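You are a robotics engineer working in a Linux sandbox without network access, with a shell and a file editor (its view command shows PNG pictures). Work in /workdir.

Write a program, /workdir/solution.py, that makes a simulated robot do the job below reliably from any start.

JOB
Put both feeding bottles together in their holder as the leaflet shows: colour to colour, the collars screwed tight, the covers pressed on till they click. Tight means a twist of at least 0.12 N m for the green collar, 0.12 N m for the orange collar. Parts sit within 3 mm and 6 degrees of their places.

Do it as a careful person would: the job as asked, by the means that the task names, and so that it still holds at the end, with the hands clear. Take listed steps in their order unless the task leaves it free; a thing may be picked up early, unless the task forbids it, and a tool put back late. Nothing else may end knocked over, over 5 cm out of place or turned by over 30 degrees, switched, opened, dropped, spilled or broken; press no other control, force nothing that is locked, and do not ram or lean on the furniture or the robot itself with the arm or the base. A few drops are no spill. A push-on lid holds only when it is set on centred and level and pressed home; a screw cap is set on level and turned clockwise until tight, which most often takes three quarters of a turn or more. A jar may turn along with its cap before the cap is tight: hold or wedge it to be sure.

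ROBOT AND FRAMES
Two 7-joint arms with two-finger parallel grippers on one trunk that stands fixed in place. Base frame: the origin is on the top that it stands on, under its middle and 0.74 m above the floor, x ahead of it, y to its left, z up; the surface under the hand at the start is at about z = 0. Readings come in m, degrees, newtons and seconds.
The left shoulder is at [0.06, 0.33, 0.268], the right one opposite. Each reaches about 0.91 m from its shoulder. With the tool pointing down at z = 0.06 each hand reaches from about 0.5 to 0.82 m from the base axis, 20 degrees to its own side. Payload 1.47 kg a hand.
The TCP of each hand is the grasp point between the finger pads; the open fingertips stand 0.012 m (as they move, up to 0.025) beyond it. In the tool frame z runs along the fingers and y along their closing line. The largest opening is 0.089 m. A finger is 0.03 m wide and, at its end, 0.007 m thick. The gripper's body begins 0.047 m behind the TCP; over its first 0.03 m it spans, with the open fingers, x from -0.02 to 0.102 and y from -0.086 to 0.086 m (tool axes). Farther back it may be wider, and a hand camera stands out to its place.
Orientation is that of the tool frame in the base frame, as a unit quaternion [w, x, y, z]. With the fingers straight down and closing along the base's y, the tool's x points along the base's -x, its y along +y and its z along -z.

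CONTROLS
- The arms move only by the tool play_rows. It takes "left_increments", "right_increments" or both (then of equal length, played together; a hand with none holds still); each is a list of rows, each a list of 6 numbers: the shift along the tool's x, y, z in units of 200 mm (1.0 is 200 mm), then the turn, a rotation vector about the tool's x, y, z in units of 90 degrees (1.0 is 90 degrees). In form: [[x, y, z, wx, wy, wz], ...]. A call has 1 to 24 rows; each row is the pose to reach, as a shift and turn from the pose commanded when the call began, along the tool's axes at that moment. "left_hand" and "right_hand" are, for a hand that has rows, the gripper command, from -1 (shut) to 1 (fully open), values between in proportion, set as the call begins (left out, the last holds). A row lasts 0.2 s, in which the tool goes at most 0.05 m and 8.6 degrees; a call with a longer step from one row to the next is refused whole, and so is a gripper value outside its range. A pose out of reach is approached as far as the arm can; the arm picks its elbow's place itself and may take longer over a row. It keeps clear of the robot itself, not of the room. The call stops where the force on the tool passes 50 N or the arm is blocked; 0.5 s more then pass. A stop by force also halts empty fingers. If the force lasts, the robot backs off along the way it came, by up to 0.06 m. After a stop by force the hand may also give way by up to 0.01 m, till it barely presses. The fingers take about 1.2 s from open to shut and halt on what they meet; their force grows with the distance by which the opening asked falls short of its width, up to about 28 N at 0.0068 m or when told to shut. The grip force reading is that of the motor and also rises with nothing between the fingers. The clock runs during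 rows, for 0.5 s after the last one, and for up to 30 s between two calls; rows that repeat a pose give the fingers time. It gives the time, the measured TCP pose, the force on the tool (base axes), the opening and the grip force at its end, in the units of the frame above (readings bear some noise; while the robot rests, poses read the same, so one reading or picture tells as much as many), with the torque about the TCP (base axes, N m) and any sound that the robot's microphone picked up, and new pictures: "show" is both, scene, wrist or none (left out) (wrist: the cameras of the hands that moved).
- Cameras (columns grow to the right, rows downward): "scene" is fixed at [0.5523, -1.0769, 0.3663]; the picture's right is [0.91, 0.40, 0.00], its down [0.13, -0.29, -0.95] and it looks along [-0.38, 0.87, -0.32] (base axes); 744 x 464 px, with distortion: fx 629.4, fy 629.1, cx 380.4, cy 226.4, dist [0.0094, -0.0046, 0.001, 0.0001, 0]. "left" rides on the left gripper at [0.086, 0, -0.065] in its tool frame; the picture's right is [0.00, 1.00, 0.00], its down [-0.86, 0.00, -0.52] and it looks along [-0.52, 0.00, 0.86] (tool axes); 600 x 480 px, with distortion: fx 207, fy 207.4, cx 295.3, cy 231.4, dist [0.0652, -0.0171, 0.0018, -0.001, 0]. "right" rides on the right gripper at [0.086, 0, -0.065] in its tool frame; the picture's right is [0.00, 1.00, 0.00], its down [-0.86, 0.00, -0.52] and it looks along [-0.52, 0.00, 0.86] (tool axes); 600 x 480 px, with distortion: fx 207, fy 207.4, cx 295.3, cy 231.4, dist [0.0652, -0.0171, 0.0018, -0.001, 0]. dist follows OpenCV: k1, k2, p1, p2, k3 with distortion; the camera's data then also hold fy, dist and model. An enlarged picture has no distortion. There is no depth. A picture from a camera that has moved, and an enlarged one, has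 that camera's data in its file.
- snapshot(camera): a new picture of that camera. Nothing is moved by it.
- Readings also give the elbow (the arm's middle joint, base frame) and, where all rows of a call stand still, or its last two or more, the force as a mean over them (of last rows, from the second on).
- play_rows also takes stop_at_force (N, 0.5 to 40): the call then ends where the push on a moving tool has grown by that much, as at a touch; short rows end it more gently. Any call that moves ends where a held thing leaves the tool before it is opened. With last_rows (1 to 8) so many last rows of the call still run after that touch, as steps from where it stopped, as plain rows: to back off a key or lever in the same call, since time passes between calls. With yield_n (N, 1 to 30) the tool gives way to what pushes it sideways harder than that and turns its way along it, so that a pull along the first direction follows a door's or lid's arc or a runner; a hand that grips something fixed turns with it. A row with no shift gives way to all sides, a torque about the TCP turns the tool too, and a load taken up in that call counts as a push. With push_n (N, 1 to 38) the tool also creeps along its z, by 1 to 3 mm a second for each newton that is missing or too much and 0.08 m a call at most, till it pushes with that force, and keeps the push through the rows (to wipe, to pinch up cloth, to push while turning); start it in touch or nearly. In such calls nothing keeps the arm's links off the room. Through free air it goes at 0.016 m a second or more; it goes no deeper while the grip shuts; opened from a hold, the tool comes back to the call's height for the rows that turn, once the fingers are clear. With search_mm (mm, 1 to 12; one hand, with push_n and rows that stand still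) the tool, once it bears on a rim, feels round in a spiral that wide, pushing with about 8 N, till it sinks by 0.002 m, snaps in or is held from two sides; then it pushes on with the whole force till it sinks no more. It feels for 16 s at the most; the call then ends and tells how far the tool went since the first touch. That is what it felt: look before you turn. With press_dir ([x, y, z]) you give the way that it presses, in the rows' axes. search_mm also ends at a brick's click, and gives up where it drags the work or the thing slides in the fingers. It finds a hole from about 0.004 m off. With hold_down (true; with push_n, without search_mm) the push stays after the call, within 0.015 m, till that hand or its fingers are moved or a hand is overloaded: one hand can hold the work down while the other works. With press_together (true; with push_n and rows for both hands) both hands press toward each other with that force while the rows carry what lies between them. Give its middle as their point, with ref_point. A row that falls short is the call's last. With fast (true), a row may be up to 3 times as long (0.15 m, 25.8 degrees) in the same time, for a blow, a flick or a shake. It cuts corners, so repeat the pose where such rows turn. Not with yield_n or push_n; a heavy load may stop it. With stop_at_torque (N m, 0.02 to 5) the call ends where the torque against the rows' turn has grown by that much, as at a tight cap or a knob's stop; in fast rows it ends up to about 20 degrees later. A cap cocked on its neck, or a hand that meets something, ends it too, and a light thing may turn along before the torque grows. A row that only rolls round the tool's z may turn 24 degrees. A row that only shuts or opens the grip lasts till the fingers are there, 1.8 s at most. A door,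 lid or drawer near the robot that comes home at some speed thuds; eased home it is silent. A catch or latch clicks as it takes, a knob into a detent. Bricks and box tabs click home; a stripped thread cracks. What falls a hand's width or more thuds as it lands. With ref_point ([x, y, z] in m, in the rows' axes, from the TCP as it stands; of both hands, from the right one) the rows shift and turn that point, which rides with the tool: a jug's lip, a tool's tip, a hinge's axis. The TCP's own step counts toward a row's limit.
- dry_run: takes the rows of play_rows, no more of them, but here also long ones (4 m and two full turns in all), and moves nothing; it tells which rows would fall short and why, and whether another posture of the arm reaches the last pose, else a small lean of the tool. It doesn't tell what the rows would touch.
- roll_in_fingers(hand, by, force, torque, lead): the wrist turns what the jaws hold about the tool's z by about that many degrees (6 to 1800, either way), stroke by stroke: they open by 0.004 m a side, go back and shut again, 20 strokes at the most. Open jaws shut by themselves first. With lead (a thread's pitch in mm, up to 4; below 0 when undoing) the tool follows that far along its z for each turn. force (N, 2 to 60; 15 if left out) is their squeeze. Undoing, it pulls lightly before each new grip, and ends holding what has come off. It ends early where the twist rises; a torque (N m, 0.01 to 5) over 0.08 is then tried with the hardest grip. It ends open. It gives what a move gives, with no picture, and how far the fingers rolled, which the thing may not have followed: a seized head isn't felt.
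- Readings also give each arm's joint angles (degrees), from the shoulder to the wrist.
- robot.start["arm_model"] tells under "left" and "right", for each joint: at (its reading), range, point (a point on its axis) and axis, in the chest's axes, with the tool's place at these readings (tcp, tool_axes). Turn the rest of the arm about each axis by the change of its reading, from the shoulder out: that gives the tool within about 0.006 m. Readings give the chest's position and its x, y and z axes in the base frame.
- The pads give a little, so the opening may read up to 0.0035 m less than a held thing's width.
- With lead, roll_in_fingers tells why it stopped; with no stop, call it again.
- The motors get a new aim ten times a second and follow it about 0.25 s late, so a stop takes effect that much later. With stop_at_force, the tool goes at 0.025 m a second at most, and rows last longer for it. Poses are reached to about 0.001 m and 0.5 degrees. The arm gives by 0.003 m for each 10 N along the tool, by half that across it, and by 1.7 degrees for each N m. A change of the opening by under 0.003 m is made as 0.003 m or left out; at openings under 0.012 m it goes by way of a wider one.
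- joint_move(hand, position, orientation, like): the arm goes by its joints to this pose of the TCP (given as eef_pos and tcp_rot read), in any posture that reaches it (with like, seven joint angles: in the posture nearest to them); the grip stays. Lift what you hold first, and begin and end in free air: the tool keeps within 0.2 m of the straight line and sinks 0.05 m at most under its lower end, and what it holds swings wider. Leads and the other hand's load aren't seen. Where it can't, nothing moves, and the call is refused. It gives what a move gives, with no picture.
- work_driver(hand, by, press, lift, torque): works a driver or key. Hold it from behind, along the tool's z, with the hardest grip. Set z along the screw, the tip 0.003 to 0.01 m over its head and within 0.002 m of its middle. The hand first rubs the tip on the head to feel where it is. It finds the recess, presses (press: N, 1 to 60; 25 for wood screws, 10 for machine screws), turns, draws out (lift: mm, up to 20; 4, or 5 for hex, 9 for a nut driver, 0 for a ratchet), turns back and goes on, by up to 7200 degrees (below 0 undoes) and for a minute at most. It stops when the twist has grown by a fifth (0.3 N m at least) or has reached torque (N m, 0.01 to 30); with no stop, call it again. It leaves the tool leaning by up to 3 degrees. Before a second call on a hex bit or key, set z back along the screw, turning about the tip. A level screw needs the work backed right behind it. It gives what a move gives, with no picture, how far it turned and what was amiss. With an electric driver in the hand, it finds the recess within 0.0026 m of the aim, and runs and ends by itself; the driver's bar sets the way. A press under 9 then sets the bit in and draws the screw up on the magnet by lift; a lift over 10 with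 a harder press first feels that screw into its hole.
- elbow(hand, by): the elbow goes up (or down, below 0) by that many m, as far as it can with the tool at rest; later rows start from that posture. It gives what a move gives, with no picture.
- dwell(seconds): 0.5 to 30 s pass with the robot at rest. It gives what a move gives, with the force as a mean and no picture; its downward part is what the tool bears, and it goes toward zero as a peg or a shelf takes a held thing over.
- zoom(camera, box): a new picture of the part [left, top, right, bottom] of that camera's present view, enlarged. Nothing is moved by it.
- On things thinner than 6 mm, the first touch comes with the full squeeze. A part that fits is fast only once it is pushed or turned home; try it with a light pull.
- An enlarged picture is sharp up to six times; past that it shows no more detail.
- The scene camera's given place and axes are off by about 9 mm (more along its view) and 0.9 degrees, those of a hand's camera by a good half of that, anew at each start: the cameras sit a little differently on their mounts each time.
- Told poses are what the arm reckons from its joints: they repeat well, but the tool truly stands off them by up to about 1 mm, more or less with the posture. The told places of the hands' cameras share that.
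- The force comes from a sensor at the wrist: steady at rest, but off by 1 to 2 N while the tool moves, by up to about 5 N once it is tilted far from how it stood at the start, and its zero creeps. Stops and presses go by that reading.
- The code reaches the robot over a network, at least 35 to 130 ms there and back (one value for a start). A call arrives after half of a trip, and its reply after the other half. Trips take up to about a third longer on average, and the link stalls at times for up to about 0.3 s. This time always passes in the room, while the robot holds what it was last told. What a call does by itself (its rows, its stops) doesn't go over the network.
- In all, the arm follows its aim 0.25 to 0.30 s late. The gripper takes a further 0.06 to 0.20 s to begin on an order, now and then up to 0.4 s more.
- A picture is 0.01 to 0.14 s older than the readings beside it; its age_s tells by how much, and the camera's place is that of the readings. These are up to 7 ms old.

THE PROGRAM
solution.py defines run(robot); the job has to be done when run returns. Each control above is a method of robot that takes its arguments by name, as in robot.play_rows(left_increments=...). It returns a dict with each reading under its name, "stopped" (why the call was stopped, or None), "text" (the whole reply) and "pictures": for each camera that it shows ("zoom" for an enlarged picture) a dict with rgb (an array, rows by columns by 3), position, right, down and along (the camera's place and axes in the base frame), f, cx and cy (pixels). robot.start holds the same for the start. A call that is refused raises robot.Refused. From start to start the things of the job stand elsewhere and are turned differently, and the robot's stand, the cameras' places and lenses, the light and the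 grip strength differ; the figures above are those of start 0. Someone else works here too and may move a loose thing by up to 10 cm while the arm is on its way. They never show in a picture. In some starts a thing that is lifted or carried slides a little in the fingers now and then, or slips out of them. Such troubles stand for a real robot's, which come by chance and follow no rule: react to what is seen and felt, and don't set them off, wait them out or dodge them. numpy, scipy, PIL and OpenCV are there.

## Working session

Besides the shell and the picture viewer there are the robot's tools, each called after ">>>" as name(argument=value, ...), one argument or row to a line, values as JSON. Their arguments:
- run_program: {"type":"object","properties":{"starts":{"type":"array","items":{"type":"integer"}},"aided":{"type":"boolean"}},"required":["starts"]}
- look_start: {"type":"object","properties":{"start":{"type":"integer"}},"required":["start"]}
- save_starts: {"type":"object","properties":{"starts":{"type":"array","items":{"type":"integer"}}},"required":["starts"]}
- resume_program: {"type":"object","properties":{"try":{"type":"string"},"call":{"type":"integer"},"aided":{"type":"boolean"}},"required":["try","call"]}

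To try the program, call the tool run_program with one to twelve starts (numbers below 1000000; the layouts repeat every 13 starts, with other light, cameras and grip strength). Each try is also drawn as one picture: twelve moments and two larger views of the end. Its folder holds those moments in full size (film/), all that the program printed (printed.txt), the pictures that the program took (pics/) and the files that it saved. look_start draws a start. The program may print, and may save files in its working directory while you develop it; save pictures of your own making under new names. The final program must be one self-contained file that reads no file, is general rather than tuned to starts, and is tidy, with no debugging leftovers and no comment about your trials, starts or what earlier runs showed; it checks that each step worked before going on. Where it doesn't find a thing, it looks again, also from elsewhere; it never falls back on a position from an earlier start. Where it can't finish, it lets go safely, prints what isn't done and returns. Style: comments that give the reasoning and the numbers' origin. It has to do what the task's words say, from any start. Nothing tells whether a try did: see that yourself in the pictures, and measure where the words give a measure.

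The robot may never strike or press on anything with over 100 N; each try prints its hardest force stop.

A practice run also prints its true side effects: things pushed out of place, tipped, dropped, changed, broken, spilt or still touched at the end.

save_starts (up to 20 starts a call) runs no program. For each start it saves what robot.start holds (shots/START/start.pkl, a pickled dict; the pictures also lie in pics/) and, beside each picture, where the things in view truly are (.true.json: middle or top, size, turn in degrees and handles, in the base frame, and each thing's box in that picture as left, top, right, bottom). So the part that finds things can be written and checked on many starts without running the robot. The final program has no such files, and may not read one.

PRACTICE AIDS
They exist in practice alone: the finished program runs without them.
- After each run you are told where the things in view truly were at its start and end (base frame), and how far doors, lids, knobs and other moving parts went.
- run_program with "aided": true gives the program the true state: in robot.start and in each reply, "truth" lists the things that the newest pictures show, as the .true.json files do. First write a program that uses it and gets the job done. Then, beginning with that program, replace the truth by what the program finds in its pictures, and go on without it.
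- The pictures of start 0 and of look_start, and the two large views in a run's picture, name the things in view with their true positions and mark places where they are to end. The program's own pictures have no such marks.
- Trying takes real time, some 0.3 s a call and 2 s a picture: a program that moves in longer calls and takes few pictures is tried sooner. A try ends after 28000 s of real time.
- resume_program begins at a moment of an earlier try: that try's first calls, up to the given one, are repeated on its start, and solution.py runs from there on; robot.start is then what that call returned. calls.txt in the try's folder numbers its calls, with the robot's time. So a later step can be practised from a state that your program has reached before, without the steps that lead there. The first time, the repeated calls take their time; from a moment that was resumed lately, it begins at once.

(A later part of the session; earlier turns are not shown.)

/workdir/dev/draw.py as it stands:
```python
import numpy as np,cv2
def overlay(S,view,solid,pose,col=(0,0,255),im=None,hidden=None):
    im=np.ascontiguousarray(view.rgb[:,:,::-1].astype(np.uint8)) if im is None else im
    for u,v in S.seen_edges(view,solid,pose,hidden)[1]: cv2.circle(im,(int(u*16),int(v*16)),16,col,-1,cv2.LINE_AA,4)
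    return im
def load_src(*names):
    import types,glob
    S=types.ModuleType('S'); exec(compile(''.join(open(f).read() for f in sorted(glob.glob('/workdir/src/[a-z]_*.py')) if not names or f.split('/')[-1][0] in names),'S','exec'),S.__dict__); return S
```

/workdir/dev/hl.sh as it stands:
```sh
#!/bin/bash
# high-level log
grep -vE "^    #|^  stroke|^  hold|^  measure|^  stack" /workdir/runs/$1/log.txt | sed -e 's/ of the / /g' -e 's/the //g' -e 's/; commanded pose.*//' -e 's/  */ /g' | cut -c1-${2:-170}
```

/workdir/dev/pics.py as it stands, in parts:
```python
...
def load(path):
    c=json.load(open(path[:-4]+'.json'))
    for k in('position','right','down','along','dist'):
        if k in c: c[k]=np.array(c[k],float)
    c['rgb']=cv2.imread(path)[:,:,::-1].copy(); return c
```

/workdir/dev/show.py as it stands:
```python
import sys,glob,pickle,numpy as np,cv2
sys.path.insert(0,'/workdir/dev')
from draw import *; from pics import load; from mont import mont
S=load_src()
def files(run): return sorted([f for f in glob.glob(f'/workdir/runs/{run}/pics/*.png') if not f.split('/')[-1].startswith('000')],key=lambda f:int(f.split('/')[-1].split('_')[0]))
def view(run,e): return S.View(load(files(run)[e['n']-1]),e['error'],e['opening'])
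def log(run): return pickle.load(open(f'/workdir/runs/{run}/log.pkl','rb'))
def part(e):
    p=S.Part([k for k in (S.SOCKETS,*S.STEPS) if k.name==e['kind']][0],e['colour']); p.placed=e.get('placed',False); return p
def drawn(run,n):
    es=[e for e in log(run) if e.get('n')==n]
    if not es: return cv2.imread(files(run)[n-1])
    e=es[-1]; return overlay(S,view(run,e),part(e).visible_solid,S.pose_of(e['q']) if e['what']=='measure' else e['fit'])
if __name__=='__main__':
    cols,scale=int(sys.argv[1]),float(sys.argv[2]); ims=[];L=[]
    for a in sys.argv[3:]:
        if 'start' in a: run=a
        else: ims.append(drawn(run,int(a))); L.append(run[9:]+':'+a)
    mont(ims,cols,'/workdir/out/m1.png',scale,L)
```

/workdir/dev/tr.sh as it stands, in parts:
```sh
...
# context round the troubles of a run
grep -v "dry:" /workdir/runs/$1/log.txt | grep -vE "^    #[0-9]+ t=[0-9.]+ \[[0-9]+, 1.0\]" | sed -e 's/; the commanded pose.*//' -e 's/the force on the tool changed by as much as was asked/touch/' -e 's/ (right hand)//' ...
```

>>> run_program(
  starts=[52,53,54,57,58,60,61,62,63],
  aided=true,
)

```text
start 52: the program ran to its end; ended at 474 s after 351 calls; force stops 0; side effects: none; picture: runs/027_start52/film.png
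truly, at the start (base frame, m): bottle holder middle [0.266, -0.317, 0.017], turned -27.0 degrees; green feeding bottle middle [0.233, -0.082, 0.056], turned -72.0 degrees; vent tube middle [0.302, -0.166, 0.059], turned -39.0 degrees; teat middle [0.156, -0.161, 0.021], turned -49.0 degrees; orange feeding bottle middle [0.495, -0.337, 0.056], turned -49.0 degrees; vent tube middle [0.356, -0.21, 0.059], turned -39.0 degrees; teat middle [0.44, -0.376, 0.021], turned -68.0 degrees; green teat cover middle [0.087, -0.198, 0.023], turned 70.0 degrees; orange collar middle [0.32, -0.584, 0.011], turned 56.0 degrees; orange teat cover middle [0.473, -0.543, 0.023], turned 48.0 degrees; feeding bottle leaflet middle [0.416, -0.012, 0.133], turned -38.0 degrees; drying stand middle [0.329, -0.188, 0.022], turned -39.0 degrees
truly, at the end (base frame, m): bottle holder middle [0.27, -0.318, 0.017], turned -31.0 degrees; green feeding bottle middle [0.224, -0.29, 0.064], turned -101.0 degrees; vent tube middle [0.224, -0.29, 0.083], turned -41.0 degrees; teat middle [0.224, -0.29, 0.144], turned -108.0 degrees; orange feeding bottle middle [0.318, -0.346, 0.064], turned -68.0 degrees; vent tube middle [0.318, -0.345, 0.083], turned -80.0 degrees; teat middle [0.318, -0.345, 0.144], turned -86.0 degrees; green collar middle [0.224, -0.29, 0.121], turned 73.0 degrees; green teat cover middle [0.224, -0.29, 0.149], turned 3.0 degrees; orange collar middle [0.318, -0.346, 0.121], turned -103.0 degrees; orange teat cover middle [0.318, -0.346, 0.149], turned 85.0 degrees; feeding bottle leaflet middle [0.416, -0.012, 0.133], turned -38.0 degrees
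Both bottles are put together.
calls 351 pics 96 cpu 31s 364MB twists [0.13, 0.3, 0.12, 0.3] troubles: ['orange cover is not where it was']

start 53: the program ran to its end; ended at 459 s after 358 calls; force stops 0; side effects: wj vent green is still touched; picture: runs/027_start53/film.png
truly, at the start (base frame, m): bottle holder middle [0.248, -0.311, 0.017], turned -31.0 degrees; green feeding bottle middle [0.279, -0.12, 0.056], turned -61.0 degrees; vent tube middle [0.372, -0.203, 0.059], turned -57.0 degrees; teat middle [0.111, -0.173, 0.021], turned -55.0 degrees; orange feeding bottle middle [0.437, -0.434, 0.056], turned -44.0 degrees; vent tube middle [0.411, -0.261, 0.059], turned -57.0 degrees; teat middle [0.247, -0.487, 0.021], turned -78.0 degrees; green collar middle [0.017, -0.119, 0.011], turned 68.0 degrees; green teat cover middle [0.173, -0.112, 0.023], turned 51.0 degrees; orange collar middle [0.355, -0.527, 0.011], turned 43.0 degrees; orange teat cover middle [0.533, -0.492, 0.023], turned 82.0 degrees; feeding bottle leaflet middle [0.458, -0.049, 0.133], turned -47.0 degrees; drying stand middle [0.391, -0.232, 0.022], turned -57.0 degrees
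truly, at the end (base frame, m): bottle holder middle [0.248, -0.311, 0.017], turned -32.0 degrees; green feeding bottle middle [0.202, -0.282, 0.064], turned -71.0 degrees; vent tube middle [0.171, -0.292, 0.131], turned -49.0 degrees; teat middle [0.111, -0.173, 0.021], turned -55.0 degrees; orange feeding bottle middle [0.295, -0.339, 0.064], turned -32.0 degrees; vent tube middle [0.411, -0.261, 0.059], turned -57.0 degrees; teat middle [0.247, -0.487, 0.021], turned -78.0 degrees; green collar middle [0.017, -0.119, 0.011], turned 68.0 degrees; green teat cover middle [0.173, -0.112, 0.023], turned 51.0 degrees; orange collar middle [0.355, -0.527, 0.011], turned 43.0 degrees; orange teat cover middle [0.533, -0.492, 0.023], turned 82.0 degrees; drying stand middle [0.391, -0.232, 0.022], turned -57.0 degrees; feeding bottle leaflet middle [0.458, -0.049, 0.133], turned -47.0 degrees
Giving up on the vent tube of the green bottle: the fingers met something at the fallen vent tube of the green bottle.
EXC Stop('troubles')
calls 358 pics 96 cpu 109s 363MB twists [] troubles: ['fingers met something at fallen vent tube green bo', 'fingers met something at fallen vent tube green bo', 'fingers met something at fallen vent tube green bo', 'arm did not arrive (stopped in row 7 (right hand):', 'fingers met something at fallen vent tube green bo', 'fingers met something at fallen vent tube green bo', 'fingers met something at fallen vent tube green bo', 'fingers met something at fallen vent tube green bo']

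start 54: the program ran to its end; ended at 531 s after 471 calls; force stops 0; side effects: none; picture: runs/027_start54/film.png
truly, at the start (base frame, m): bottle holder middle [0.258, -0.348, 0.017], turned -66.0 degrees; green feeding bottle middle [0.164, -0.096, 0.056], turned -63.0 degrees; vent tube middle [0.35, -0.165, 0.059], turned -71.0 degrees; teat middle [0.058, -0.212, 0.021], turned -17.0 degrees; orange feeding bottle middle [0.451, -0.284, 0.056], turned -60.0 degrees; vent tube middle [0.372, -0.231, 0.059], turned -71.0 degrees; teat middle [0.388, -0.451, 0.021], turned -78.0 degrees; green teat cover middle [0.209, 0.01, 0.023], turned 16.0 degrees; orange collar middle [0.4, -0.542, 0.011], turned 17.0 degrees; orange teat cover middle [0.522, -0.476, 0.023], turned 74.0 degrees; feeding bottle leaflet middle [0.461, -0.027, 0.133], turned -46.0 degrees; drying stand middle [0.361, -0.198, 0.022], turned -71.0 degrees
truly, at the end (base frame, m): bottle holder middle [0.256, -0.345, 0.017], turned -67.0 degrees; green feeding bottle middle [0.235, -0.294, 0.064], turned -95.0 degrees; vent tube middle [0.218, -0.322, 0.122], turned 2.0 degrees; teat middle [0.058, -0.212, 0.021], turned -17.0 degrees; orange feeding bottle middle [0.278, -0.395, 0.064], turned -85.0 degrees; vent tube middle [0.392, -0.233, 0.059], turned -61.0 degrees; teat middle [0.388, -0.451, 0.021], turned -78.0 degrees; green collar middle [-0.048, -0.206, 0.011], turned 54.0 degrees; green teat cover middle [0.209, 0.01, 0.023], turned 16.0 degrees; orange collar middle [0.4, -0.542, 0.011], turned 17.0 degrees; orange teat cover middle [0.522, -0.476, 0.023], turned 74.0 degrees; drying stand middle [0.374, -0.202, 0.022], turned -62.0 degrees; feeding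 bottle leaflet middle [0.472, -0.009, 0.133], turned -46.0 degrees
Giving up on the vent tube of the green bottle: the vent tube of the green bottle is not where it was.
EXC Stop('troubles')
calls 471 pics 98 cpu 77s 363MB twists [] troubles: ['arm did not arrive (out reach)', 'vent tube green bottle caught 14 mm above its seat', 'vent tube green bottle caught 14 mm above its seat', 'part slipped out fingers', 'vent tube green bottle does not sit right', 'vent tube green bottle is not where it was let go', 'vent tube green bottle is not in fingers as it was', 'vent tube green bottle is not in fingers as it was']

start 57: the program ran to its end; ended at 507 s after 371 calls; force stops 0; side effects: none; picture: runs/027_start57/film.png
truly, at the start (base frame, m): bottle holder middle [0.248, -0.306, 0.017], turned -65.0 degrees; green feeding bottle middle [0.251, -0.084, 0.056], turned -33.0 degrees; vent tube middle [0.33, -0.141, 0.059], turned -50.0 degrees; teat middle [0.083, -0.212, 0.021], turned -45.0 degrees; orange feeding bottle middle [0.447, -0.278, 0.056], turned -53.0 degrees; vent tube middle [0.375, -0.195, 0.059], turned -50.0 degrees; teat middle [0.34, -0.504, 0.021], turned -45.0 degrees; green teat cover middle [0.141, -0.051, 0.023], turned 18.0 degrees; orange collar middle [0.447, -0.424, 0.011], turned 44.0 degrees; orange teat cover middle [0.519, -0.502, 0.023], turned 57.0 degrees; feeding bottle leaflet middle [0.429, -0.022, 0.133], turned -45.0 degrees; drying stand middle [0.353, -0.168, 0.022], turned -50.0 degrees
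truly, at the end (base frame, m): bottle holder middle [0.249, -0.309, 0.017], turned -66.0 degrees; green feeding bottle middle [0.227, -0.258, 0.064], turned -46.0 degrees; vent tube middle [0.226, -0.257, 0.083], turned -30.0 degrees; orange feeding bottle middle [0.272, -0.359, 0.064], turned -92.0 degrees; vent tube middle [0.272, -0.359, 0.083], turned -116.0 degrees; green collar middle [0.227, -0.258, 0.121], turned 54.0 degrees; green teat cover middle [0.227, -0.258, 0.149], turned -26.0 degrees; orange collar middle [0.272, -0.359, 0.121], turned -153.0 degrees; orange teat cover middle [0.272, -0.359, 0.149], turned 69.0 degrees; feeding bottle leaflet middle [0.429, -0.022, 0.133], turned -45.0 degrees
Both bottles are put together.
calls 371 pics 107 cpu 59s 363MB twists [0.14, 0.3, 0.3] troubles: ['part slipped out fingers']

start 58: the program ran to its end; ended at 479 s after 399 calls; force stops 0; side effects: wj teat green is still touched; picture: runs/027_start58/film.png
truly, at the start (base frame, m): bottle holder middle [0.15, -0.243, 0.017], turned -52.0 degrees; green feeding bottle middle [0.135, -0.046, 0.056], turned -56.0 degrees; vent tube middle [0.189, -0.123, 0.059], turned -50.0 degrees; teat middle [0.006, -0.138, 0.021], turned -61.0 degrees; orange feeding bottle middle [0.359, -0.226, 0.056], turned -78.0 degrees; vent tube middle [0.234, -0.177, 0.059], turned -50.0 degrees; teat middle [0.184, -0.427, 0.021], turned -70.0 degrees; green collar middle [-0.033, -0.205, 0.011], turned 26.0 degrees; green teat cover middle [0.109, 0.041, 0.023], turned 21.0 degrees; orange collar middle [0.373, -0.471, 0.011], turned 81.0 degrees; orange teat cover middle [0.413, -0.387, 0.023], turned 41.0 degrees; feeding bottle leaflet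 middle [0.384, 0.027, 0.133], turned -36.0 degrees; drying stand middle [0.211, -0.15, 0.022], turned -50.0 degrees
truly, at the end (base frame, m): bottle holder middle [0.152, -0.242, 0.017], turned -52.0 degrees; green feeding bottle middle [0.122, -0.204, 0.067], turned -23.0 degrees; vent tube middle [0.105, -0.183, 0.09], turned 154.0 degrees; teat middle [0.115, -0.196, 0.195], turned -37.0 degrees; orange feeding bottle middle [0.185, -0.285, 0.064], turned -95.0 degrees; vent tube middle [0.185, -0.284, 0.083], turned -72.0 degrees; teat middle [0.184, -0.427, 0.021], turned -70.0 degrees; green collar middle [-0.033, -0.205, 0.011], turned 26.0 degrees; green teat cover middle [0.109, 0.041, 0.023], turned 21.0 degrees; orange collar middle [0.373, -0.471, 0.011], turned 81.0 degrees; orange teat cover middle [0.416, -0.396, 0.023], turned 44.0 degrees; drying stand middle [0.211, -0.15, 0.022], turned -50.0 degrees; feeding bottle leaflet middle [0.384, 0.027, 0.133], turned -36.0 degrees
EXC Stop('troubles')
calls 399 pics 109 cpu 73s 364MB twists [] troubles: ['green bottle caught 30 mm above its seat', 'part slipped out fingers', 'vent tube green bottle is not where it was', 'vent tube green bottle is not where it was', 'vent tube green bottle is not where it was', 'vent tube green bottle is not where it was', 'vent tube green bottle is not where it was', 'vent tube green bottle is not where it was']

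start 60: the program ran to its end; ended at 505 s after 400 calls; force stops 0; side effects: none; picture: runs/027_start60/film.png
truly, at the start (base frame, m): bottle holder middle [0.271, -0.319, 0.017], turned -42.0 degrees; green feeding bottle middle [0.24, -0.064, 0.056], turned -25.0 degrees; vent tube middle [0.285, -0.153, 0.059], turned -47.0 degrees; teat middle [0.138, -0.167, 0.021], turned -81.0 degrees; orange feeding bottle middle [0.461, -0.387, 0.056], turned -60.0 degrees; vent tube middle [0.332, -0.204, 0.059], turned -47.0 degrees; teat middle [0.216, -0.473, 0.021], turned -28.0 degrees; green teat cover middle [0.191, 0.021, 0.023], turned 72.0 degrees; orange collar middle [0.258, -0.534, 0.011], turned 50.0 degrees; orange teat cover middle [0.42, -0.555, 0.023], turned 38.0 degrees; feeding bottle leaflet middle [0.555, -0.156, 0.133], turned -39.0 degrees; drying stand middle [0.309, -0.178, 0.022], turned -47.0 degrees
truly, at the end (base frame, m): bottle holder middle [0.272, -0.319, 0.017], turned -43.0 degrees; green feeding bottle middle [0.232, -0.281, 0.064], turned -56.0 degrees; vent tube middle [0.233, -0.28, 0.083], turned -45.0 degrees; orange feeding bottle middle [0.314, -0.356, 0.064], turned -81.0 degrees; vent tube middle [0.313, -0.355, 0.083], turned -103.0 degrees; teat middle [0.313, -0.355, 0.144], turned -14.0 degrees; green collar middle [0.232, -0.281, 0.121], turned 134.0 degrees; green teat cover middle [0.232, -0.281, 0.149], turned 22.0 degrees; orange collar middle [0.314, -0.356, 0.121], turned -114.0 degrees; orange teat cover middle [0.314, -0.356, 0.149], turned 66.0 degrees
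Both bottles are put together.
calls 400 pics 100 cpu 56s 362MB twists [0.3, 0.3] troubles: ['part slipped out fingers']

start 61: the program ran to its end; ended at 420 s after 380 calls; force stops 0; side effects: none; picture: runs/027_start61/film.png
truly, at the start (base frame, m): bottle holder middle [0.221, -0.303, 0.017], turned -44.0 degrees; green feeding bottle middle [0.131, -0.085, 0.056], turned -52.0 degrees; vent tube middle [0.251, -0.194, 0.059], turned -45.0 degrees; teat middle [0.105, -0.198, 0.021], turned -56.0 degrees; orange feeding bottle middle [0.388, -0.354, 0.056], turned -68.0 degrees; vent tube middle [0.301, -0.244, 0.059], turned -45.0 degrees; teat middle [0.184, -0.399, 0.021], turned -12.0 degrees; green collar middle [-0.088, -0.279, 0.011], turned 44.0 degrees; orange collar middle [0.334, -0.607, 0.011], turned 37.0 degrees; orange teat cover middle [0.312, -0.452, 0.023], turned 76.0 degrees; feeding bottle leaflet middle [0.408, -0.127, 0.133], turned -47.0 degrees; drying stand middle [0.276, -0.219, 0.022], turned -45.0 degrees
truly, at the end (base frame, m): bottle holder middle [0.221, -0.303, 0.017], turned -44.0 degrees; green feeding bottle middle [0.182, -0.264, 0.064], turned -134.0 degrees; vent tube middle [0.182, -0.264, 0.083], turned -32.0 degrees; orange feeding bottle middle [0.261, -0.342, 0.064], turned -118.0 degrees; vent tube middle [0.261, -0.342, 0.083], turned -112.0 degrees; green collar middle [0.182, -0.264, 0.121], turned 97.0 degrees; green teat cover middle [0.182, -0.264, 0.149], turned -28.0 degrees; orange collar middle [0.261, -0.342, 0.121], turned -153.0 degrees; orange teat cover middle [0.261, -0.342, 0.149], turned 100.0 degrees; feeding bottle leaflet middle [0.408, -0.127, 0.133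], turned -47.0 degrees
Both bottles are put together.
calls 380 pics 89 cpu 31s 364MB twists [0.3, 0.3] troubles: []

start 62: the program ran to its end; ended at 661 s after 468 calls; force stops 0; side effects: none; picture: runs/027_start62/film.png
truly, at the start (base frame, m): bottle holder middle [0.249, -0.301, 0.017], turned -52.0 degrees; green feeding bottle middle [0.181, -0.104, 0.056], turned -45.0 degrees; vent tube middle [0.338, -0.211, 0.059], turned -28.0 degrees; teat middle [0.083, -0.211, 0.021], turned -39.0 degrees; orange feeding bottle middle [0.488, -0.38, 0.056], turned -25.0 degrees; vent tube middle [0.4, -0.244, 0.059], turned -28.0 degrees; teat middle [0.345, -0.409, 0.021], turned -55.0 degrees; green collar middle [0.006, -0.175, 0.011], turned 30.0 degrees; green teat cover middle [0.176, 0.0, 0.023], turned 49.0 degrees; orange collar middle [0.331, -0.595, 0.011], turned 56.0 degrees; orange teat cover middle [0.38, -0.481, 0.023], turned 35.0 degrees; feeding bottle leaflet middle [0.481, -0.085, 0.133], turned -48.0 degrees; drying stand middle [0.369, -0.228, 0.022], turned -28.0 degrees
truly, at the end (base frame, m): bottle holder middle [0.253, -0.304, 0.017], turned -52.0 degrees; green feeding bottle middle [0.219, -0.26, 0.064], turned -62.0 degrees; vent tube middle [0.22, -0.26, 0.083], turned -34.0 degrees; orange feeding bottle middle [0.287, -0.347, 0.064], turned -43.0 degrees; vent tube middle [0.287, -0.347, 0.083], turned -66.0 degrees; teat middle [0.287, -0.347, 0.144], turned -77.0 degrees; green collar middle [0.219, -0.26, 0.121], turned -168.0 degrees; green teat cover middle [0.219, -0.26, 0.149], turned -52.0 degrees; orange collar middle [0.287, -0.347, 0.121], turned -103.0 degrees; orange teat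 cover middle [0.287, -0.347, 0.149], turned 53.0 degrees; drying stand middle [0.369, -0.228, 0.022], turned -28.0 degrees
Both bottles are put together.
calls 468 pics 120 cpu 76s 363MB twists [0.3, 0.3] troubles: ['arm did not arrive (stopped in row 7 (right hand):']

start 63: the program ran to its end; ended at 400 s after 317 calls; force stops 0; side effects: none; picture: runs/027_start63/film.png
truly, at the start (base frame, m): bottle holder middle [0.245, -0.289, 0.017], turned -61.0 degrees; green feeding bottle middle [0.196, -0.114, 0.056], turned -63.0 degrees; vent tube middle [0.296, -0.143, 0.059], turned -43.0 degrees; teat middle [0.143, -0.164, 0.021], turned -85.0 degrees; orange feeding bottle middle [0.451, -0.282, 0.056], turned -37.0 degrees; vent tube middle [0.347, -0.191, 0.059], turned -43.0 degrees; teat middle [0.413, -0.475, 0.021], turned -68.0 degrees; green collar middle [0.027, -0.193, 0.011], turned 49.0 degrees; green teat cover middle [0.053, -0.09, 0.023], turned 73.0 degrees; orange collar middle [0.417, -0.588, 0.011], turned 45.0 degrees; orange teat cover middle [0.462, -0.384, 0.023], turned 73.0 degrees; feeding bottle leaflet middle [0.45, -0.052, 0.133], turned -49.0 degrees; drying stand middle [0.321, -0.167, 0.022], turned -43.0 degrees
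truly, at the end (base frame, m): bottle holder middle [0.246, -0.289, 0.017], turned -61.0 degrees; green feeding bottle middle [0.22, -0.24, 0.064], turned -112.0 degrees; vent tube middle [0.219, -0.24, 0.083], turned -53.0 degrees; orange feeding bottle middle [0.273, -0.337, 0.064], turned -72.0 degrees; vent tube middle [0.273, -0.336, 0.083], turned -98.0 degrees; green collar middle [0.22, -0.24, 0.121], turned 84.0 degrees; green teat cover middle [0.22, -0.24, 0.149], turned 13.0 degrees; orange collar middle [0.273, -0.337, 0.121], turned -127.0 degrees; orange teat cover middle [0.273, -0.337, 0.149], turned 77.0 degrees
Both bottles are put together.
calls 317 pics 89 cpu 31s 362MB twists [0.12, 0.17, 0.3] troubles: []
```

```bash
cd /workdir; sort -n /tmp/mem.txt | tail -1; for s in 52 57 60 61 62 63; do echo "== $s"; dev/hl.sh 027_start$s 150 | grep -E -A3 "TESTDROP|TROUBLE" | grep -vE "^--|found|look_round|TEST drop" | head -24; done
```

```text
3202
== 52
TESTDROP green collar share 0.21 at [ -3.9 -182.7 159.1]
search_for green collar #182
 TROUBLE orange cover is not where it was
pick_standing orange cover #323
== 57
TESTDROP vent tube orange bottle share 1.18 at [ 271.7 -358.2 252.9]
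search_for vent tube orange bottle #111
 TROUBLE part slipped out fingers
search_for teat green bottle #147
TESTDROP green collar share 0.99 at [ 227.3 -257.2 223.7]
search_for green collar #215
TESTDROP green cover share 1.07 at [ 226.1 -257.7 221.5]
search_for green cover #323
== 60
TESTDROP teat green bottle share 0.21 at [ 138.1 -165.6 174.9]
search_for teat green bottle #155
 TROUBLE part slipped out fingers
search_for teat green bottle #199
== 61
TESTDROP vent tube green bottle share 0.24 at [ 242.3 -204.8 228.4]
search_for vent tube green bottle #147
== 62
TESTDROP teat green bottle share 0.68 at [ 212. -221.8 203.8]
search_for teat green bottle #149
TESTDROP green collar share 0.54 at [ 160.1 -158.6 193.6]
search_for green collar #216
 TROUBLE arm did not arrive (stopped in row 7 (right hand): arm was blocked (upper arm on something outside)
search_for green collar #253
TESTDROP green cover share 0.58 at [ 237. -182.9 197.2]
search_for green cover #389
== 63
TESTDROP vent tube green bottle share 0.22 at [ 286.9 -156.3 228.2]
search_for vent tube green bottle #97
```

```bash
cd /workdir && dev/hl.sh 027_start53 170 | grep -v found | sed -n 8,30p
```

```text
TESTDROP vent tube green bottle share 0.89 at [ 200.4 -281.8 253.6]
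 TROUBLE TEST drop
look_round #91
search_for vent tube green bottle #103
 inspect vent tube green bottle pics[32, 33] at [ 132. -296. 150.] -> mid [ 170.7 -290.8 134.7] tilt 70 to -160 s=0.49 7s true [ 170. -292. 132.] tilt 68
pick_fallen vent tube green bottle #109
 TROUBLE fingers met something at fallen vent tube green bottle
look_round #118
search_for vent tube green bottle #130
 inspect vent tube green bottle pics[39, 40] at [ 132. -296. 150.] -> mid [ 170.6 -290.6 134.9] tilt 71 to -160 s=0.48 6s true [ 170. -292. 132.] tilt 68
pick_fallen vent tube green bottle #136
 TROUBLE fingers met something at fallen vent tube green bottle
look_round #145
search_for vent tube green bottle #157
 inspect vent tube green bottle pics[46, 47] at [ 132. -296. 150.] -> mid [ 171.1 -290.1 135.4] tilt 72 to -160 s=0.46 6s true [ 170. -292. 132.] tilt 68
pick_fallen vent tube green bottle #163
 TROUBLE fingers met something at fallen vent tube green bottle
look_round #172
search_for vent tube green bottle #184
 inspect vent tube green bottle pics[53, 54] at [ 132. -296. 150.] -> mid [ 169.5 -291.9 132.5] tilt 68 to -162 s=0.63 6s true [ 170. -292. 132.] tilt 68
pick_fallen vent tube green bottle #190
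 TROUBLE arm did not arrive (stopped in row 7 (right hand): arm was blocked (arm near robot's body)
look_round #197
```

```bash
cd /workdir && python3 dev/show.py 2 0.8 027_start53 32 33; grep -A14 "pick_fallen.*#109" runs/027_start53/log.txt | cut -c1-210; grep -B3 "arm did not arrive" runs/027_start53/log.txt | cut -c1-330; echo; grep -B12 -A3 "arm did not arrive" runs/027_start62/log.txt | cut -c1-300
```

```text
pick_fallen vent tube of the green bottle #109
    #110 dry: : row 7, 8 (row 7: the arm would meet the robot's body; short by 0.06 m and 0.0 degrees; no clear posture reaches the la
    #111 dry: : row 7, 8 (row 7: the arm would meet the robot's body; short by 0.046 m and 0.0 degrees; no clear posture reaches the l
    #112 dry: : row 7, 8 (row 7: the arm would meet the robot's body; short by 0.018 m and 0.0 degrees; no clear posture reaches the l
    #113 dry: : row 7, 8 (row 7: the arm would meet the robot's body; short by 0.072 m and 0.0 degrees; no clear posture reaches the l
    #115 t=131.6 [7, 0.08] p=[ 144.5 -300.2  261.9] tw=1 ln=29.9 F=[0.9, -0.7, -0.2] T=-0.07 w=48.3 g=0.0  
    #116 t=132.8 [3] p=[ 143.9 -300.5  203.9] tw=0 ln=30.0 F=[0.9, -0.8, -0.1] T=-0.08 w=48.3 g=0.1  
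    #117 t=134.7 [9, 6] p=[ 144.2 -300.2  180.9] tw=0 ln=30.0 F=[0.8, -0.6, -0.1] T=-0.05 w=48.3 g=0.0 ["right hand out of reach, approached as far as the arm can: row 6 (row 6: the arm would meet the robot's b
  TROUBLE the fingers met something at the fallen vent tube of the green bottle
    #118 t=136.8 [] p=[ 144.3 -300.1  181. ] tw=0 ln=29.8 F=[0.8, -0.6, -0.1] T=-0.05 w=48.3 g=0.0  
look_round  #118
    #119 t=138.1 [4] p=[ 144.2 -300.2  252.5] tw=0 ln=29.9 F=[0.7, -0.6, -0.4] T=-0.05 w=48.3 g=0.2 ["right hand out of reach, approached as far as the arm can: row 2 (row 2: the arm would meet the robot's body
    #120 t=140.6 [] p=[ 386.  -481.6  359.9] tw=0 ln=0.1 F=[-0.4, 0.1, -0.5] T=0.0 w=48.3 g=0.1  
    #121 t=142.3 [5, 1.0] p=[ 363.3 -634.7  300.3] tw=0 ln=0.3 F=[-0.2, 0.4, -0.4] T=0.01 w=88.3 g=0.1  
    #123 t=144.4 [7, 1.0] p=[ 409.8 -359.7  300.2] tw=-0 ln=0.3 F=[-0.4, 0.1, -0.2] T=0.01 w=88.3 g=0.0  
    #193 dry: : row 6, 7 (row 6: the arm would meet the robot's body; short by 0.076 m and 0.0 degrees; no clear posture reaches the l
    #194 dry: : row 6, 7 (row 6: the arm would meet the robot's body; short by 0.021 m and 0.0 degrees; no clear posture reaches the l
    #196 t=237.2 [7, 0.08] p=[ 158.4 -295.   264.2] tw=-4 ln=28.6 F=[0.6, -0.4, -0.4] T=-0.03 w=48.3 g=0.0 ['stops so far: 1', "stopped in row 7 (right hand): the arm was blocked (arm near the robot's body); the commanded pose is now the "] 
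  TROUBLE the arm did not arrive (stopped in row 7 (right hand): the arm was blocked (arm near the robot's body); the commanded pose is now the measured one)

    #227 t=262.5 [1, -1.0] p=[  95.4 -132.    30.4] tw=0 ln=29.6 F=[0.1, -0.3, 0.6] T=-0.02 w=45.6 g=27.4  
set_down green collar #227
    #230 t=272.2 [22] p=[ 125.  -128.2  120.5] tw=-64 ln=60.2 F=[-0.2, 0.0, 0.1] T=0.0 w=45.6 g=27.3  
    #231 t=273.1 [1] p=[ 124.6 -129.2   92.4] tw=-64 ln=60.2 F=[0.0, -0.3, -0.1] T=0.03 w=45.6 g=27.6  
    #232 t=276.8 [13, 4] p=[ 124.2 -128.1   31.6] tw=-64 ln=60.6 F=[-0.1, 0.1, 0.8] T=0.0 w=45.2 g=27.2 ['stopped in row 13 (right hand): the force on the tool changed by as much as was asked; the commanded pose now '] 
    #233 t=278.2 [1, 0.56] p=[ 124.2 -128.2   31.6] tw=-64 ln=60.6 F=[-0.3, 0.0, 0.3] T=0.0 w=69.5 g=0.1  
    #234 t=279.9 [5] p=[ 124.2 -127.8  131.1] tw=-64 ln=60.3 F=[-0.4, -0.4, -0.1] T=0.03 w=69.5 g=0.2  
    #235 dry: : row 3, 4, 5, 6, 7, 8, 9, 10, 11 (row 3: joint 1, 4 at its end (1 is at the shoulder); short by 0.003 m and 7.0 degrees
    #236 dry: : row 3, 4, 5, 6, 7, 8, 9, 10, 11, 12, 13 (row 3: joint 1, 4 at its end (1 is at the shoulder); short by 0.003 m and 10.
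    #237 dry: : row 3, 4, 5, 6, 7 (row 3: joint 1, 4 at its end (1 is at the shoulder); short by 0.002 m and 5.0 degrees; another post
    #238 dry: : row 3, 4, 5, 6, 7, 8, 9, 10, 11, 12, 13, 14 (row 3: joint 4 at its end (1 is at the shoulder); short by 0.004 m and 15
    #240 t=282.8 [14, 1.0] p=[ 128.  -126.8  168.2] tw=-36 ln=39.9 F=[-0.1, -0.2, 0.1] T=0.0 w=88.7 g=0.0 ['the right upper arm leant on something, up to 32 N', 'stops so far: 1', 'stopped in row 7 (right hand): the arm was blocked (upper arm on something outside); the commanded pose is now'] 
  TROUBLE the arm did not arrive (stopped in row 7 (right hand): the arm was blocked (upper arm on something outside); the commanded pose is now the measured one)
    #241 t=284.9 [] p=[ 127.3 -126.1  168.3] tw=-36 ln=39.2 F=[-0.2, 0.1, 0.0] T=-0.02 w=88.7 g=0.1 ['the right upper arm leant on something, up to 30 N', 'stops so far: 1'] 
look_round  #241
    #242 t=286.4 [4] p=[ 127.2 -127.4  340.7] tw=-36 ln=39.3 F=[-0.3, 0.1, 0.0] T=-0.04 w=88.7 g=0.0 ['the right upper arm leant on something, up to 4 N', 'stops so far: 1'] 
```

View /workdir/out/m1.png

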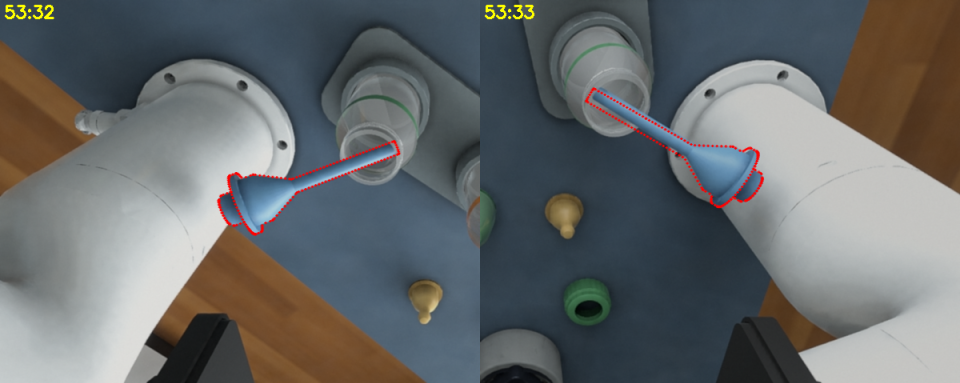

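```bash
cd /workdir && ls runs/027_start62 runs/027_start62/film; grep -n -E "^ *(23[0-9]|24[01])\b" runs/027_start62/calls.txt | cut -c1-150; cat dev/mont.py | head -20
```

```text
runs/027_start62:
calls.txt
film
film.png
log.pkl
log.txt
pics
printed.txt
solution.py
states.pkl

runs/027_start62/film:
00_0s.png
01_28s.png
02_54s.png
03_92s.png
04_118s.png
05_148s.png
06_185s.png
07_232s.png
08_306s.png
09_431s.png
10_537s.png
11_661s.png
230:230 272.2 s play_rows
231:231 273.1 s play_rows
232:232 276.8 s play_rows
233:233 278.2 s play_rows
234:234 279.9 s play_rows
235:235 280.1 s dry_run
236:236 280.3 s dry_run
237:237 280.4 s dry_run
238:238 280.6 s dry_run
239:239 280.8 s dry_run
240:240 282.8 s play_rows
241:241 284.9 s dwell
import sys,cv2,numpy as np
def mont(files,cols,out,scale=1.0,labels=None):
    ims=[cv2.imread(f) if isinstance(f,str) else f for f in files]
    h=max(i.shape[0] for i in ims); w=max(i.shape[1] for i in ims)
    rows=(len(ims)+cols-1)//cols
    M=np.zeros((rows*h,cols*w,3),np.uint8)
    for k,i in enumerate(ims):
        i=i.copy()
        if labels: cv2.putText(i,str(labels[k]),(5,22),0,0.7,(0,255,255),2)
        M[k//cols*h:k//cols*h+i.shape[0],k%cols*w:k%cols*w+i.shape[1]]=i
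    if scale!=1: M=cv2.resize(M,None,fx=scale,fy=scale,interpolation=cv2.INTER_AREA if scale<1 else cv2.INTER_CUBIC)
    cv2.imwrite(out,M)
if __name__=='__main__':
    mont(sys.argv[4:],int(sys.argv[2]),sys.argv[1],float(sys.argv[3]),[f.split('/')[-1][:-4] for f in sys.argv[4:]])
```

```bash
cd /workdir && python3 dev/mont.py out/m1.png 2 0.8 runs/027_start62/film/08_306s.png runs/027_start62/film/07_232s.png; grep -n "leant" runs/0*/log.txt | cut -c1-60,120-260 | head; python3 - <<'EOF'
import pickle,glob
f=sorted(glob.glob('/workdir/shots/*/start.pkl'))[0]; s=pickle.load(open(f,'rb'))
m=s['arm_model']['right']; print(f); print(m)
EOF
```

```text
runs/027_start62/log.txt:199:    #240 t=282.8 [14, 1.0] p=[ .0 w=88.7 g=0.0 ['the right upper arm leant on something, up to 32 N', 'stops so far: 1', 'stopped in row 7 (right hand): the arm was blocked
runs/027_start62/log.txt:201:    #241 t=284.9 [] p=[ 127.3 -8.7 g=0.1 ['the right upper arm leant on something, up to 30 N', 'stops so far: 1'] 
runs/027_start62/log.txt:203:    #242 t=286.4 [4] p=[ 127.2 88.7 g=0.0 ['the right upper arm leant on something, up to 4 N', 'stops so far: 1'] 
/workdir/shots/0/start.pkl
{'at': [-60.82, -21.0, 31.29, 124.25, 11.25, 74.22, 145.67], 'range': [[-175.0, 175.0], [-116.0, 118.0], [-175.0, 175.0], [-3.0, 181.0], [-175.0, 175.0], [-95.0, 178.0], [-175.0, 175.0]], 'point': [[0.06, -0.33, 0.0], [0.06, -0.33, 0.0], [0.0088, -0.2383, 0.2736], [0.053, -0.2616, 0.2897], [0.3507, -0.4467, 0.2696], [0.3507, -0.4467, 0.2696], [0.4135, -0.4895, 0.1725]], 'axis': [[0.0, 0.0, 1.0], [0.8731, 0.4875, 0.0], [-0.1747, 0.3129, 0.9336], [0.5098, 0.8399, -0.1861], [0.7946, -0.5426, -0.2723], [0.5644, 0.8255, 0.0017], [0.0007, 0.0016, -1.0]], 'slides': [False, False, False, False, False, False, False], 'tcp':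 [0.4136, -0.4892, 0.0227], 'tool_axes': [[-1.0, 0.0005, -0.0007], [0.0005, 1.0, 0.0016], [0.0007, 0.0016, -1.0]]}
```

View /workdir/out/m1.png

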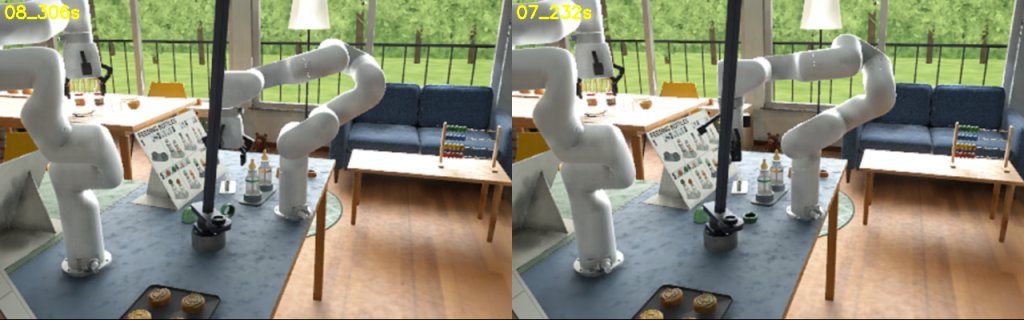

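```bash
cd /workdir && dev/hl.sh 027_start54 190 | grep -vE "found|look_round" | sed -n 5,40p; echo; dev/hl.sh 027_start58 190 | grep -vE "found|look_round" | sed -n 1,32p
```

```text
put orange bottle #69
pick_standing vent tube green bottle #78
TESTDROP vent tube green bottle share 0.22 at [ 343.3 -178.7 227.4]
 TROUBLE TEST drop
search_for vent tube green bottle #103
 inspect vent tube green bottle pics[32, 33] at [ 400. -132. 20.] -> mid [ 370.6 -123.5 11.7] tilt 81 to -6 s=0.55 3s true [ 369. -123. 11.] tilt 81
pick_fallen vent tube green bottle #109
set_down vent tube green bottle #114
 TROUBLE arm did not arrive (out of reach)
set_down vent tube green bottle #118
 inspect vent tube green bottle pics[34, 35] at [241.6 -97.1 20. ] -> mid [ 223.1 -120.3 11.8] tilt 81 to 52 s=0.47 3s true [ 222. -120. 11.] tilt 81
pick_fallen vent tube green bottle #130
put vent tube green bottle #138
 TROUBLE vent tube green bottle caught 14 mm above its seat
put vent tube green bottle #159
 TROUBLE vent tube green bottle caught 14 mm above its seat
 TROUBLE part slipped out fingers
search_for vent tube green bottle #191
 inspect vent tube green bottle pics[55] at [ 56. -56. 20.] -> mid [ 98.3 -56.7 10. ] tilt 81 to -174 s=0.60 3s true [ 97. -57. 11.] tilt 81
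pick_fallen vent tube green bottle #207
set_down vent tube green bottle #264
 inspect vent tube green bottle pics[56, 57] at [ 186.2 -108.4 15.4] -> mid [ 178.8 -142.6 10.6] tilt 81 to 75 s=0.48 3s true [ 178. -143. 11.] tilt 81
pick_fallen vent tube green bottle #281
put vent tube green bottle #287
 TROUBLE vent tube green bottle does not sit right
 inspect: nothing at [ 236.1 -295.2 118. ] [62, 63] [([0.276, -0.328, 0.016], 89), ([0.392, -0.233, 0.059], 3)]
 TROUBLE vent tube green bottle is not where it was let go
search_for vent tube green bottle #317
 inspect vent tube green bottle pics[69, 70] at [ 308. -316. 20.] -> mid [ 276.7 -328.2 16.8] tilt 88 to 17 s=0.55 3s true [ 276. -328. 16.] tilt 89
pick_fallen vent tube green bottle #323
set_down vent tube green bottle #328
 inspect vent tube green bottle pics[71, 72] at [ 433.5 -355.7 18. ] -> mid [ 398.8 -353.7 12. ] tilt 81 to -5 s=0.60 3s true [ 398. -353. 11.] tilt 81
pick_fallen vent tube green bottle #340
put vent tube green bottle #346
 TROUBLE vent tube green bottle is not in fingers as it was
put vent tube green bottle #364

 camera [ 1.9 0.3 -1.4] [0.26, 0.8, -0.17]
pick_standing green bottle #31
put green bottle #89
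 TROUBLE green bottle caught 30 mm above its seat
set_down green bottle #98
 inspect green bottle pics[17, 18] at [ 275.1 -375.2 88.2] -> mid [ 279. -377.1 55.9] tilt 0 to 70 s=0.65 10s true [ 280. -377. 56.] tilt 0
pick_standing green bottle #109
put green bottle #121
pick_standing orange bottle #131
 TROUBLE part slipped out fingers
search_for orange bottle #158
 inspect orange bottle pics[33, 34] at [ 324. -256. 10.] -> mid [ 314.7 -239.8 56.6] tilt 0 to 67 s=0.63 5s true [ 316. -240. 56.] tilt 0
pick_standing orange bottle #164
put orange bottle #176
pick_standing vent tube green bottle #185
TESTDROP vent tube green bottle share 0.58 at [ 129.5 -176.3 249.4]
 TROUBLE TEST drop
search_for vent tube green bottle #211
 inspect vent tube green bottle pics[49, 50] at [132. -80. 10.] -> mid [158.9 -69.1 11.5] tilt 81 to -155 s=0.59 6s true [160. -69. 11.] tilt 81
pick_fallen vent tube green bottle #217
put vent tube green bottle #223
 TROUBLE vent tube green bottle is not where it was
pick_standing vent tube orange bottle #246
put vent tube orange bottle #256
pick_standing teat green bottle #265
put teat green bottle #274
 TROUBLE vent tube green bottle is not where it was
put teat green bottle #290
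 TROUBLE vent tube green bottle is not where it was
put teat green bottle #306
 TROUBLE vent tube green bottle is not where it was
put teat green bottle #322
```

```bash
cd /workdir && f() { sed -e 's/; the commanded pose.*//' -e 's/the force on the tool changed by as much as was asked/touch/' -e 's/ (right hand)//' -e 's/ of the [a-z]* bottle//' -e 's/  */ /g' | grep -v dry: | cut -c1-200; }; sed -n '/^set_down.*#114/,/^put.*#159/p' runs/027_start54/log.txt | grep -vE "\[[0-9]+, 1.0\]|found" | f; echo ...; sed -n '/^put.*#287/,/does not sit/p' runs/027_start54/log.txt | f; echo ...; sed -n '/^pick_fallen.*#340/,/as it was/p' runs/027_start54/log.txt | f
```

```text
set_down vent tube #114
 #117 t=141.1 [13] p=[ 213.1 -134.1 85.5] tw=1 ln=5.9 F=[0.2, -0.1, 0.3] T=0.02 w=8.1 g=27.7 
 TROUBLE the arm did not arrive (out of reach)
 #118 t=143.3 [] p=[ 213.1 -134.1 85.5] tw=1 ln=5.9 F=[0.2, -0.3, 0.3] T=0.02 w=8.1 g=27.9 
set_down vent tube #118
 #121 t=146.6 [7] p=[ 213.4 -134.1 90.6] tw=0 ln=5.9 F=[0.3, -0.1, 0.1] T=0.01 w=8.1 g=28.1 
 #122 t=150.0 [13, 4] p=[ 213.7 -132.9 32.7] tw=1 ln=6.5 F=[-0.2, -0.6, 1.2] T=0.03 w=8.1 g=28.1 ['stopped in row 13: touch
 #123 t=151.2 [1, -0.28] p=[ 213.9 -132.6 32.9] tw=0 ln=6.6 F=[0.0, 0.0, 0.5] T=0.0 w=32.0 g=0.0 
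 #124 t=152.9 [5] p=[ 214. -132.4 132.9] tw=0 ln=6.5 F=[0.1, 0.0, 0.3] T=0.01 w=32.0 g=0.0 
 inspect vent tube pics[34, 35] at [241.6 -97.1 20. ] -> mid [ 223.1 -120.3 11.8] tilt 81 to 52 s=0.47 3s true [ 222. -120. 11.] tilt 81
pick_fallen vent tube #130
 #134 t=164.9 [8, 0.08] p=[247.8 -79.7 131.8] tw=-151 ln=36.3 F=[-0.8, 0.4, 0.2] T=0.08 w=47.6 g=0.1 
 #135 t=166.2 [3] p=[247.5 -80.3 71.6] tw=-151 ln=36.1 F=[-0.4, 0.5, 0.5] T=0.05 w=47.6 g=0.1 
 #136 t=168.4 [8, 6] p=[248.1 -79. 31.7] tw=-151 ln=35.8 F=[-0.7, 0.2, 0.2] T=0.08 w=47.6 g=0.1 
 #137 t=169.8 [1, -1.0] p=[248.1 -79. 31.7] tw=-151 ln=35.8 F=[-0.6, 0.1, 0.6] T=0.07 w=31.2 g=27.9 
put vent tube #138
 #140 t=175.4 [22] p=[ 271.7 -215.8 220.6] tw=-63 ln=10.6 F=[0.2, 0.0, 0.0] T=0.01 w=31.2 g=27.7 
 #141 t=178.2 [11] p=[ 243.7 -296. 253.6] tw=2 ln=44.7 F=[-1.0, -0.4, -1.3] T=-0.02 w=31.2 g=28.8 
 stack green bottle pic37 moved=[-0.4 -0.8] scores=[0.52, 0.52] top=[ 0. -0.] err=[ 0.3 -1.2 0. ] tilt=0
 hold pic38 slide=0.0 s=0.06 free=[-21.1 1.6 4.5] [ 1.2 15.2 -0.1] s=0.17 exact=True true-mine middle (tool) [ 0.6 17.8 -2.3] tilt 28
 #144 t=180.3 [5] p=[ 237.5 -298.4 170.8] tw=1 ln=29.1 F=[-0.4, -0.4, -0.4] T=-0.01 w=31.2 g=28.2 
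 #145 t=181.6 [5, 5] p=[ 237.7 -298.3 164.6] tw=1 ln=29.1 F=[-0.5, -0.8, -0.1] T=-0.02 w=31.2 g=27.7 ['stopped in row 3: touch
 #146 t=183.2 [5] p=[ 236.9 -298.3 269.1] tw=1 ln=29.1 F=[-0.6, -0.4, -0.7] T=-0.02 w=31.2 g=28.3 
 TROUBLE the vent tube caught 14 mm above its seat
 #147 t=185.3 [] p=[ 237.1 -298.4 268.7] tw=1 ln=29.1 F=[-0.7, -0.4, -0.6] T=-0.01 w=31.2 g=28.2 
look_round #147
 #148 t=186.4 [2] p=[ 237.5 -298. 339.6] tw=1 ln=29.2 F=[-0.8, -0.5, -0.8] T=-0.03 w=31.2 g=27.5 
 #149 t=188.1 [] p=[ 385.6 -482.5 360.6] tw=0 ln=0.1 F=[0.1, 0.0, 0.4] T=0.01 w=31.2 g=28.1 
 #150 t=189.6 [4] p=[ 405.1 -490.2 299.3] tw=-0 ln=0.2 F=[0.1, -0.1, 0.4] T=0.01 w=31.2 g=27.6 
 #152 t=192.9 [9] p=[ 349.8 -252.7 300.4] tw=0 ln=0.3 F=[0.2, -0.1, 0.3] T=0.02 w=31.2 g=27.9 
 #154 t=195.3 [8] p=[ 221.1 -100.9 299.6] tw=0 ln=0.1 F=[0.1, -0.2, 0.4] T=-0.01 w=31.2 g=28.2 
 #156 t=197.8 [8] p=[ 61.1 -109.6 239.5] tw=0 ln=0.2 F=[0.1, -0.1, 0.3] T=0.0 w=31.2 g=27.6 
 #158 t=201.0 [8] p=[ -70.3 -175.4 220.1] tw=-0 ln=0.0 F=[0.4, -0.5, 0.2] T=0.01 w=31.2 g=27.9 
put vent tube #159
...
put vent tube #287
 #289 t=309.4 [22] p=[ 253.7 -212.8 218. ] tw=-63 ln=17.8 F=[0.1, -0.5, -0.3] T=0.02 w=32.4 g=27.8 
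 #290 t=312.2 [11] p=[ 254.8 -296.4 251.2] tw=4 ln=52.5 F=[-1.1, -0.5, -1.8] T=-0.02 w=32.4 g=28.0 
 stack green bottle pic59 moved=[-0.3 -0.1] scores=[0.46, 0.46] top=[-0. 0.] err=[ 0.1 -0.7 0. ] tilt=0
 hold pic60 slide=-0.2 s=0.40 free=[-1.8 -0.3 0.2] [-0.1 0.3 0. ] s=0.40 exact=True true-mine middle (tool) [ 1.5 9.7 -3. ] tilt 13
 #293 t=314.2 [4] p=[ 253.2 -297.5 169.3] tw=3 ln=52.2 F=[-1.0, -3.5, -0.1] T=0.0 w=32.4 g=27.9 
 #294 t=315.9 [5, 5] p=[ 253.9 -297.4 155.9] tw=4 ln=52.3 F=[-0.8, -1.8, -1.5] T=-0.02 w=32.0 g=27.3 ['stopped in row 5: touch
 #295 t=317.1 [1, 0.08] p=[ 254.2 -295.9 155.8] tw=4 ln=52.5 F=[-0.9, -1.0, -1.3] T=-0.05 w=48.0 g=1.0 
 #296 t=318.2 [2] p=[ 253.1 -296.3 198.7] tw=4 ln=52.4 F=[-1.0, -0.7, -1.6] T=-0.07 w=48.0 g=0.0 ['heard: thud'] thud
 TROUBLE the vent tube does not sit right
...
pick_fallen vent tube #340
 #342 t=388.6 [8, 0.08] p=[ 449.3 -351.4 130.5] tw=-151 ln=48.3 F=[-1.0, -0.5, -1.2] T=0.01 w=47.6 g=0.0 
 #343 t=390.0 [3] p=[ 449.5 -350.7 70.1] tw=-152 ln=47.9 F=[-1.0, -0.5, -1.2] T=0.01 w=47.6 g=0.0 
 #344 t=392.2 [8, 6] p=[ 449.5 -351.1 31. ] tw=-151 ln=48.1 F=[-0.9, -0.4, -1.1] T=0.02 w=47.6 g=0.0 
 #345 t=393.7 [1, -1.0] p=[ 449.7 -351. 31.1] tw=-151 ln=47.9 F=[-1.0, -0.4, -1.2] T=0.02 w=30.8 g=27.8 
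put vent tube #346
 #348 t=399.1 [22] p=[ 335.2 -303.3 232.4] tw=-63 ln=2.2 F=[0.5, -0.3, 0.1] T=0.0 w=30.8 g=27.6 
 #349 t=401.8 [10] p=[ 253.2 -291.7 258.3] tw=-0 ln=31.4 F=[-0.1, -0.4, -1.0] T=-0.02 w=30.8 g=27.9 
 stack green bottle pic74 moved=[-0.2 0.5] scores=[0.63, 0.63] top=[-0. 0.] err=[0.9 0.3 0. ] tilt=0
 TROUBLE the vent tube is not in the fingers as it was
```

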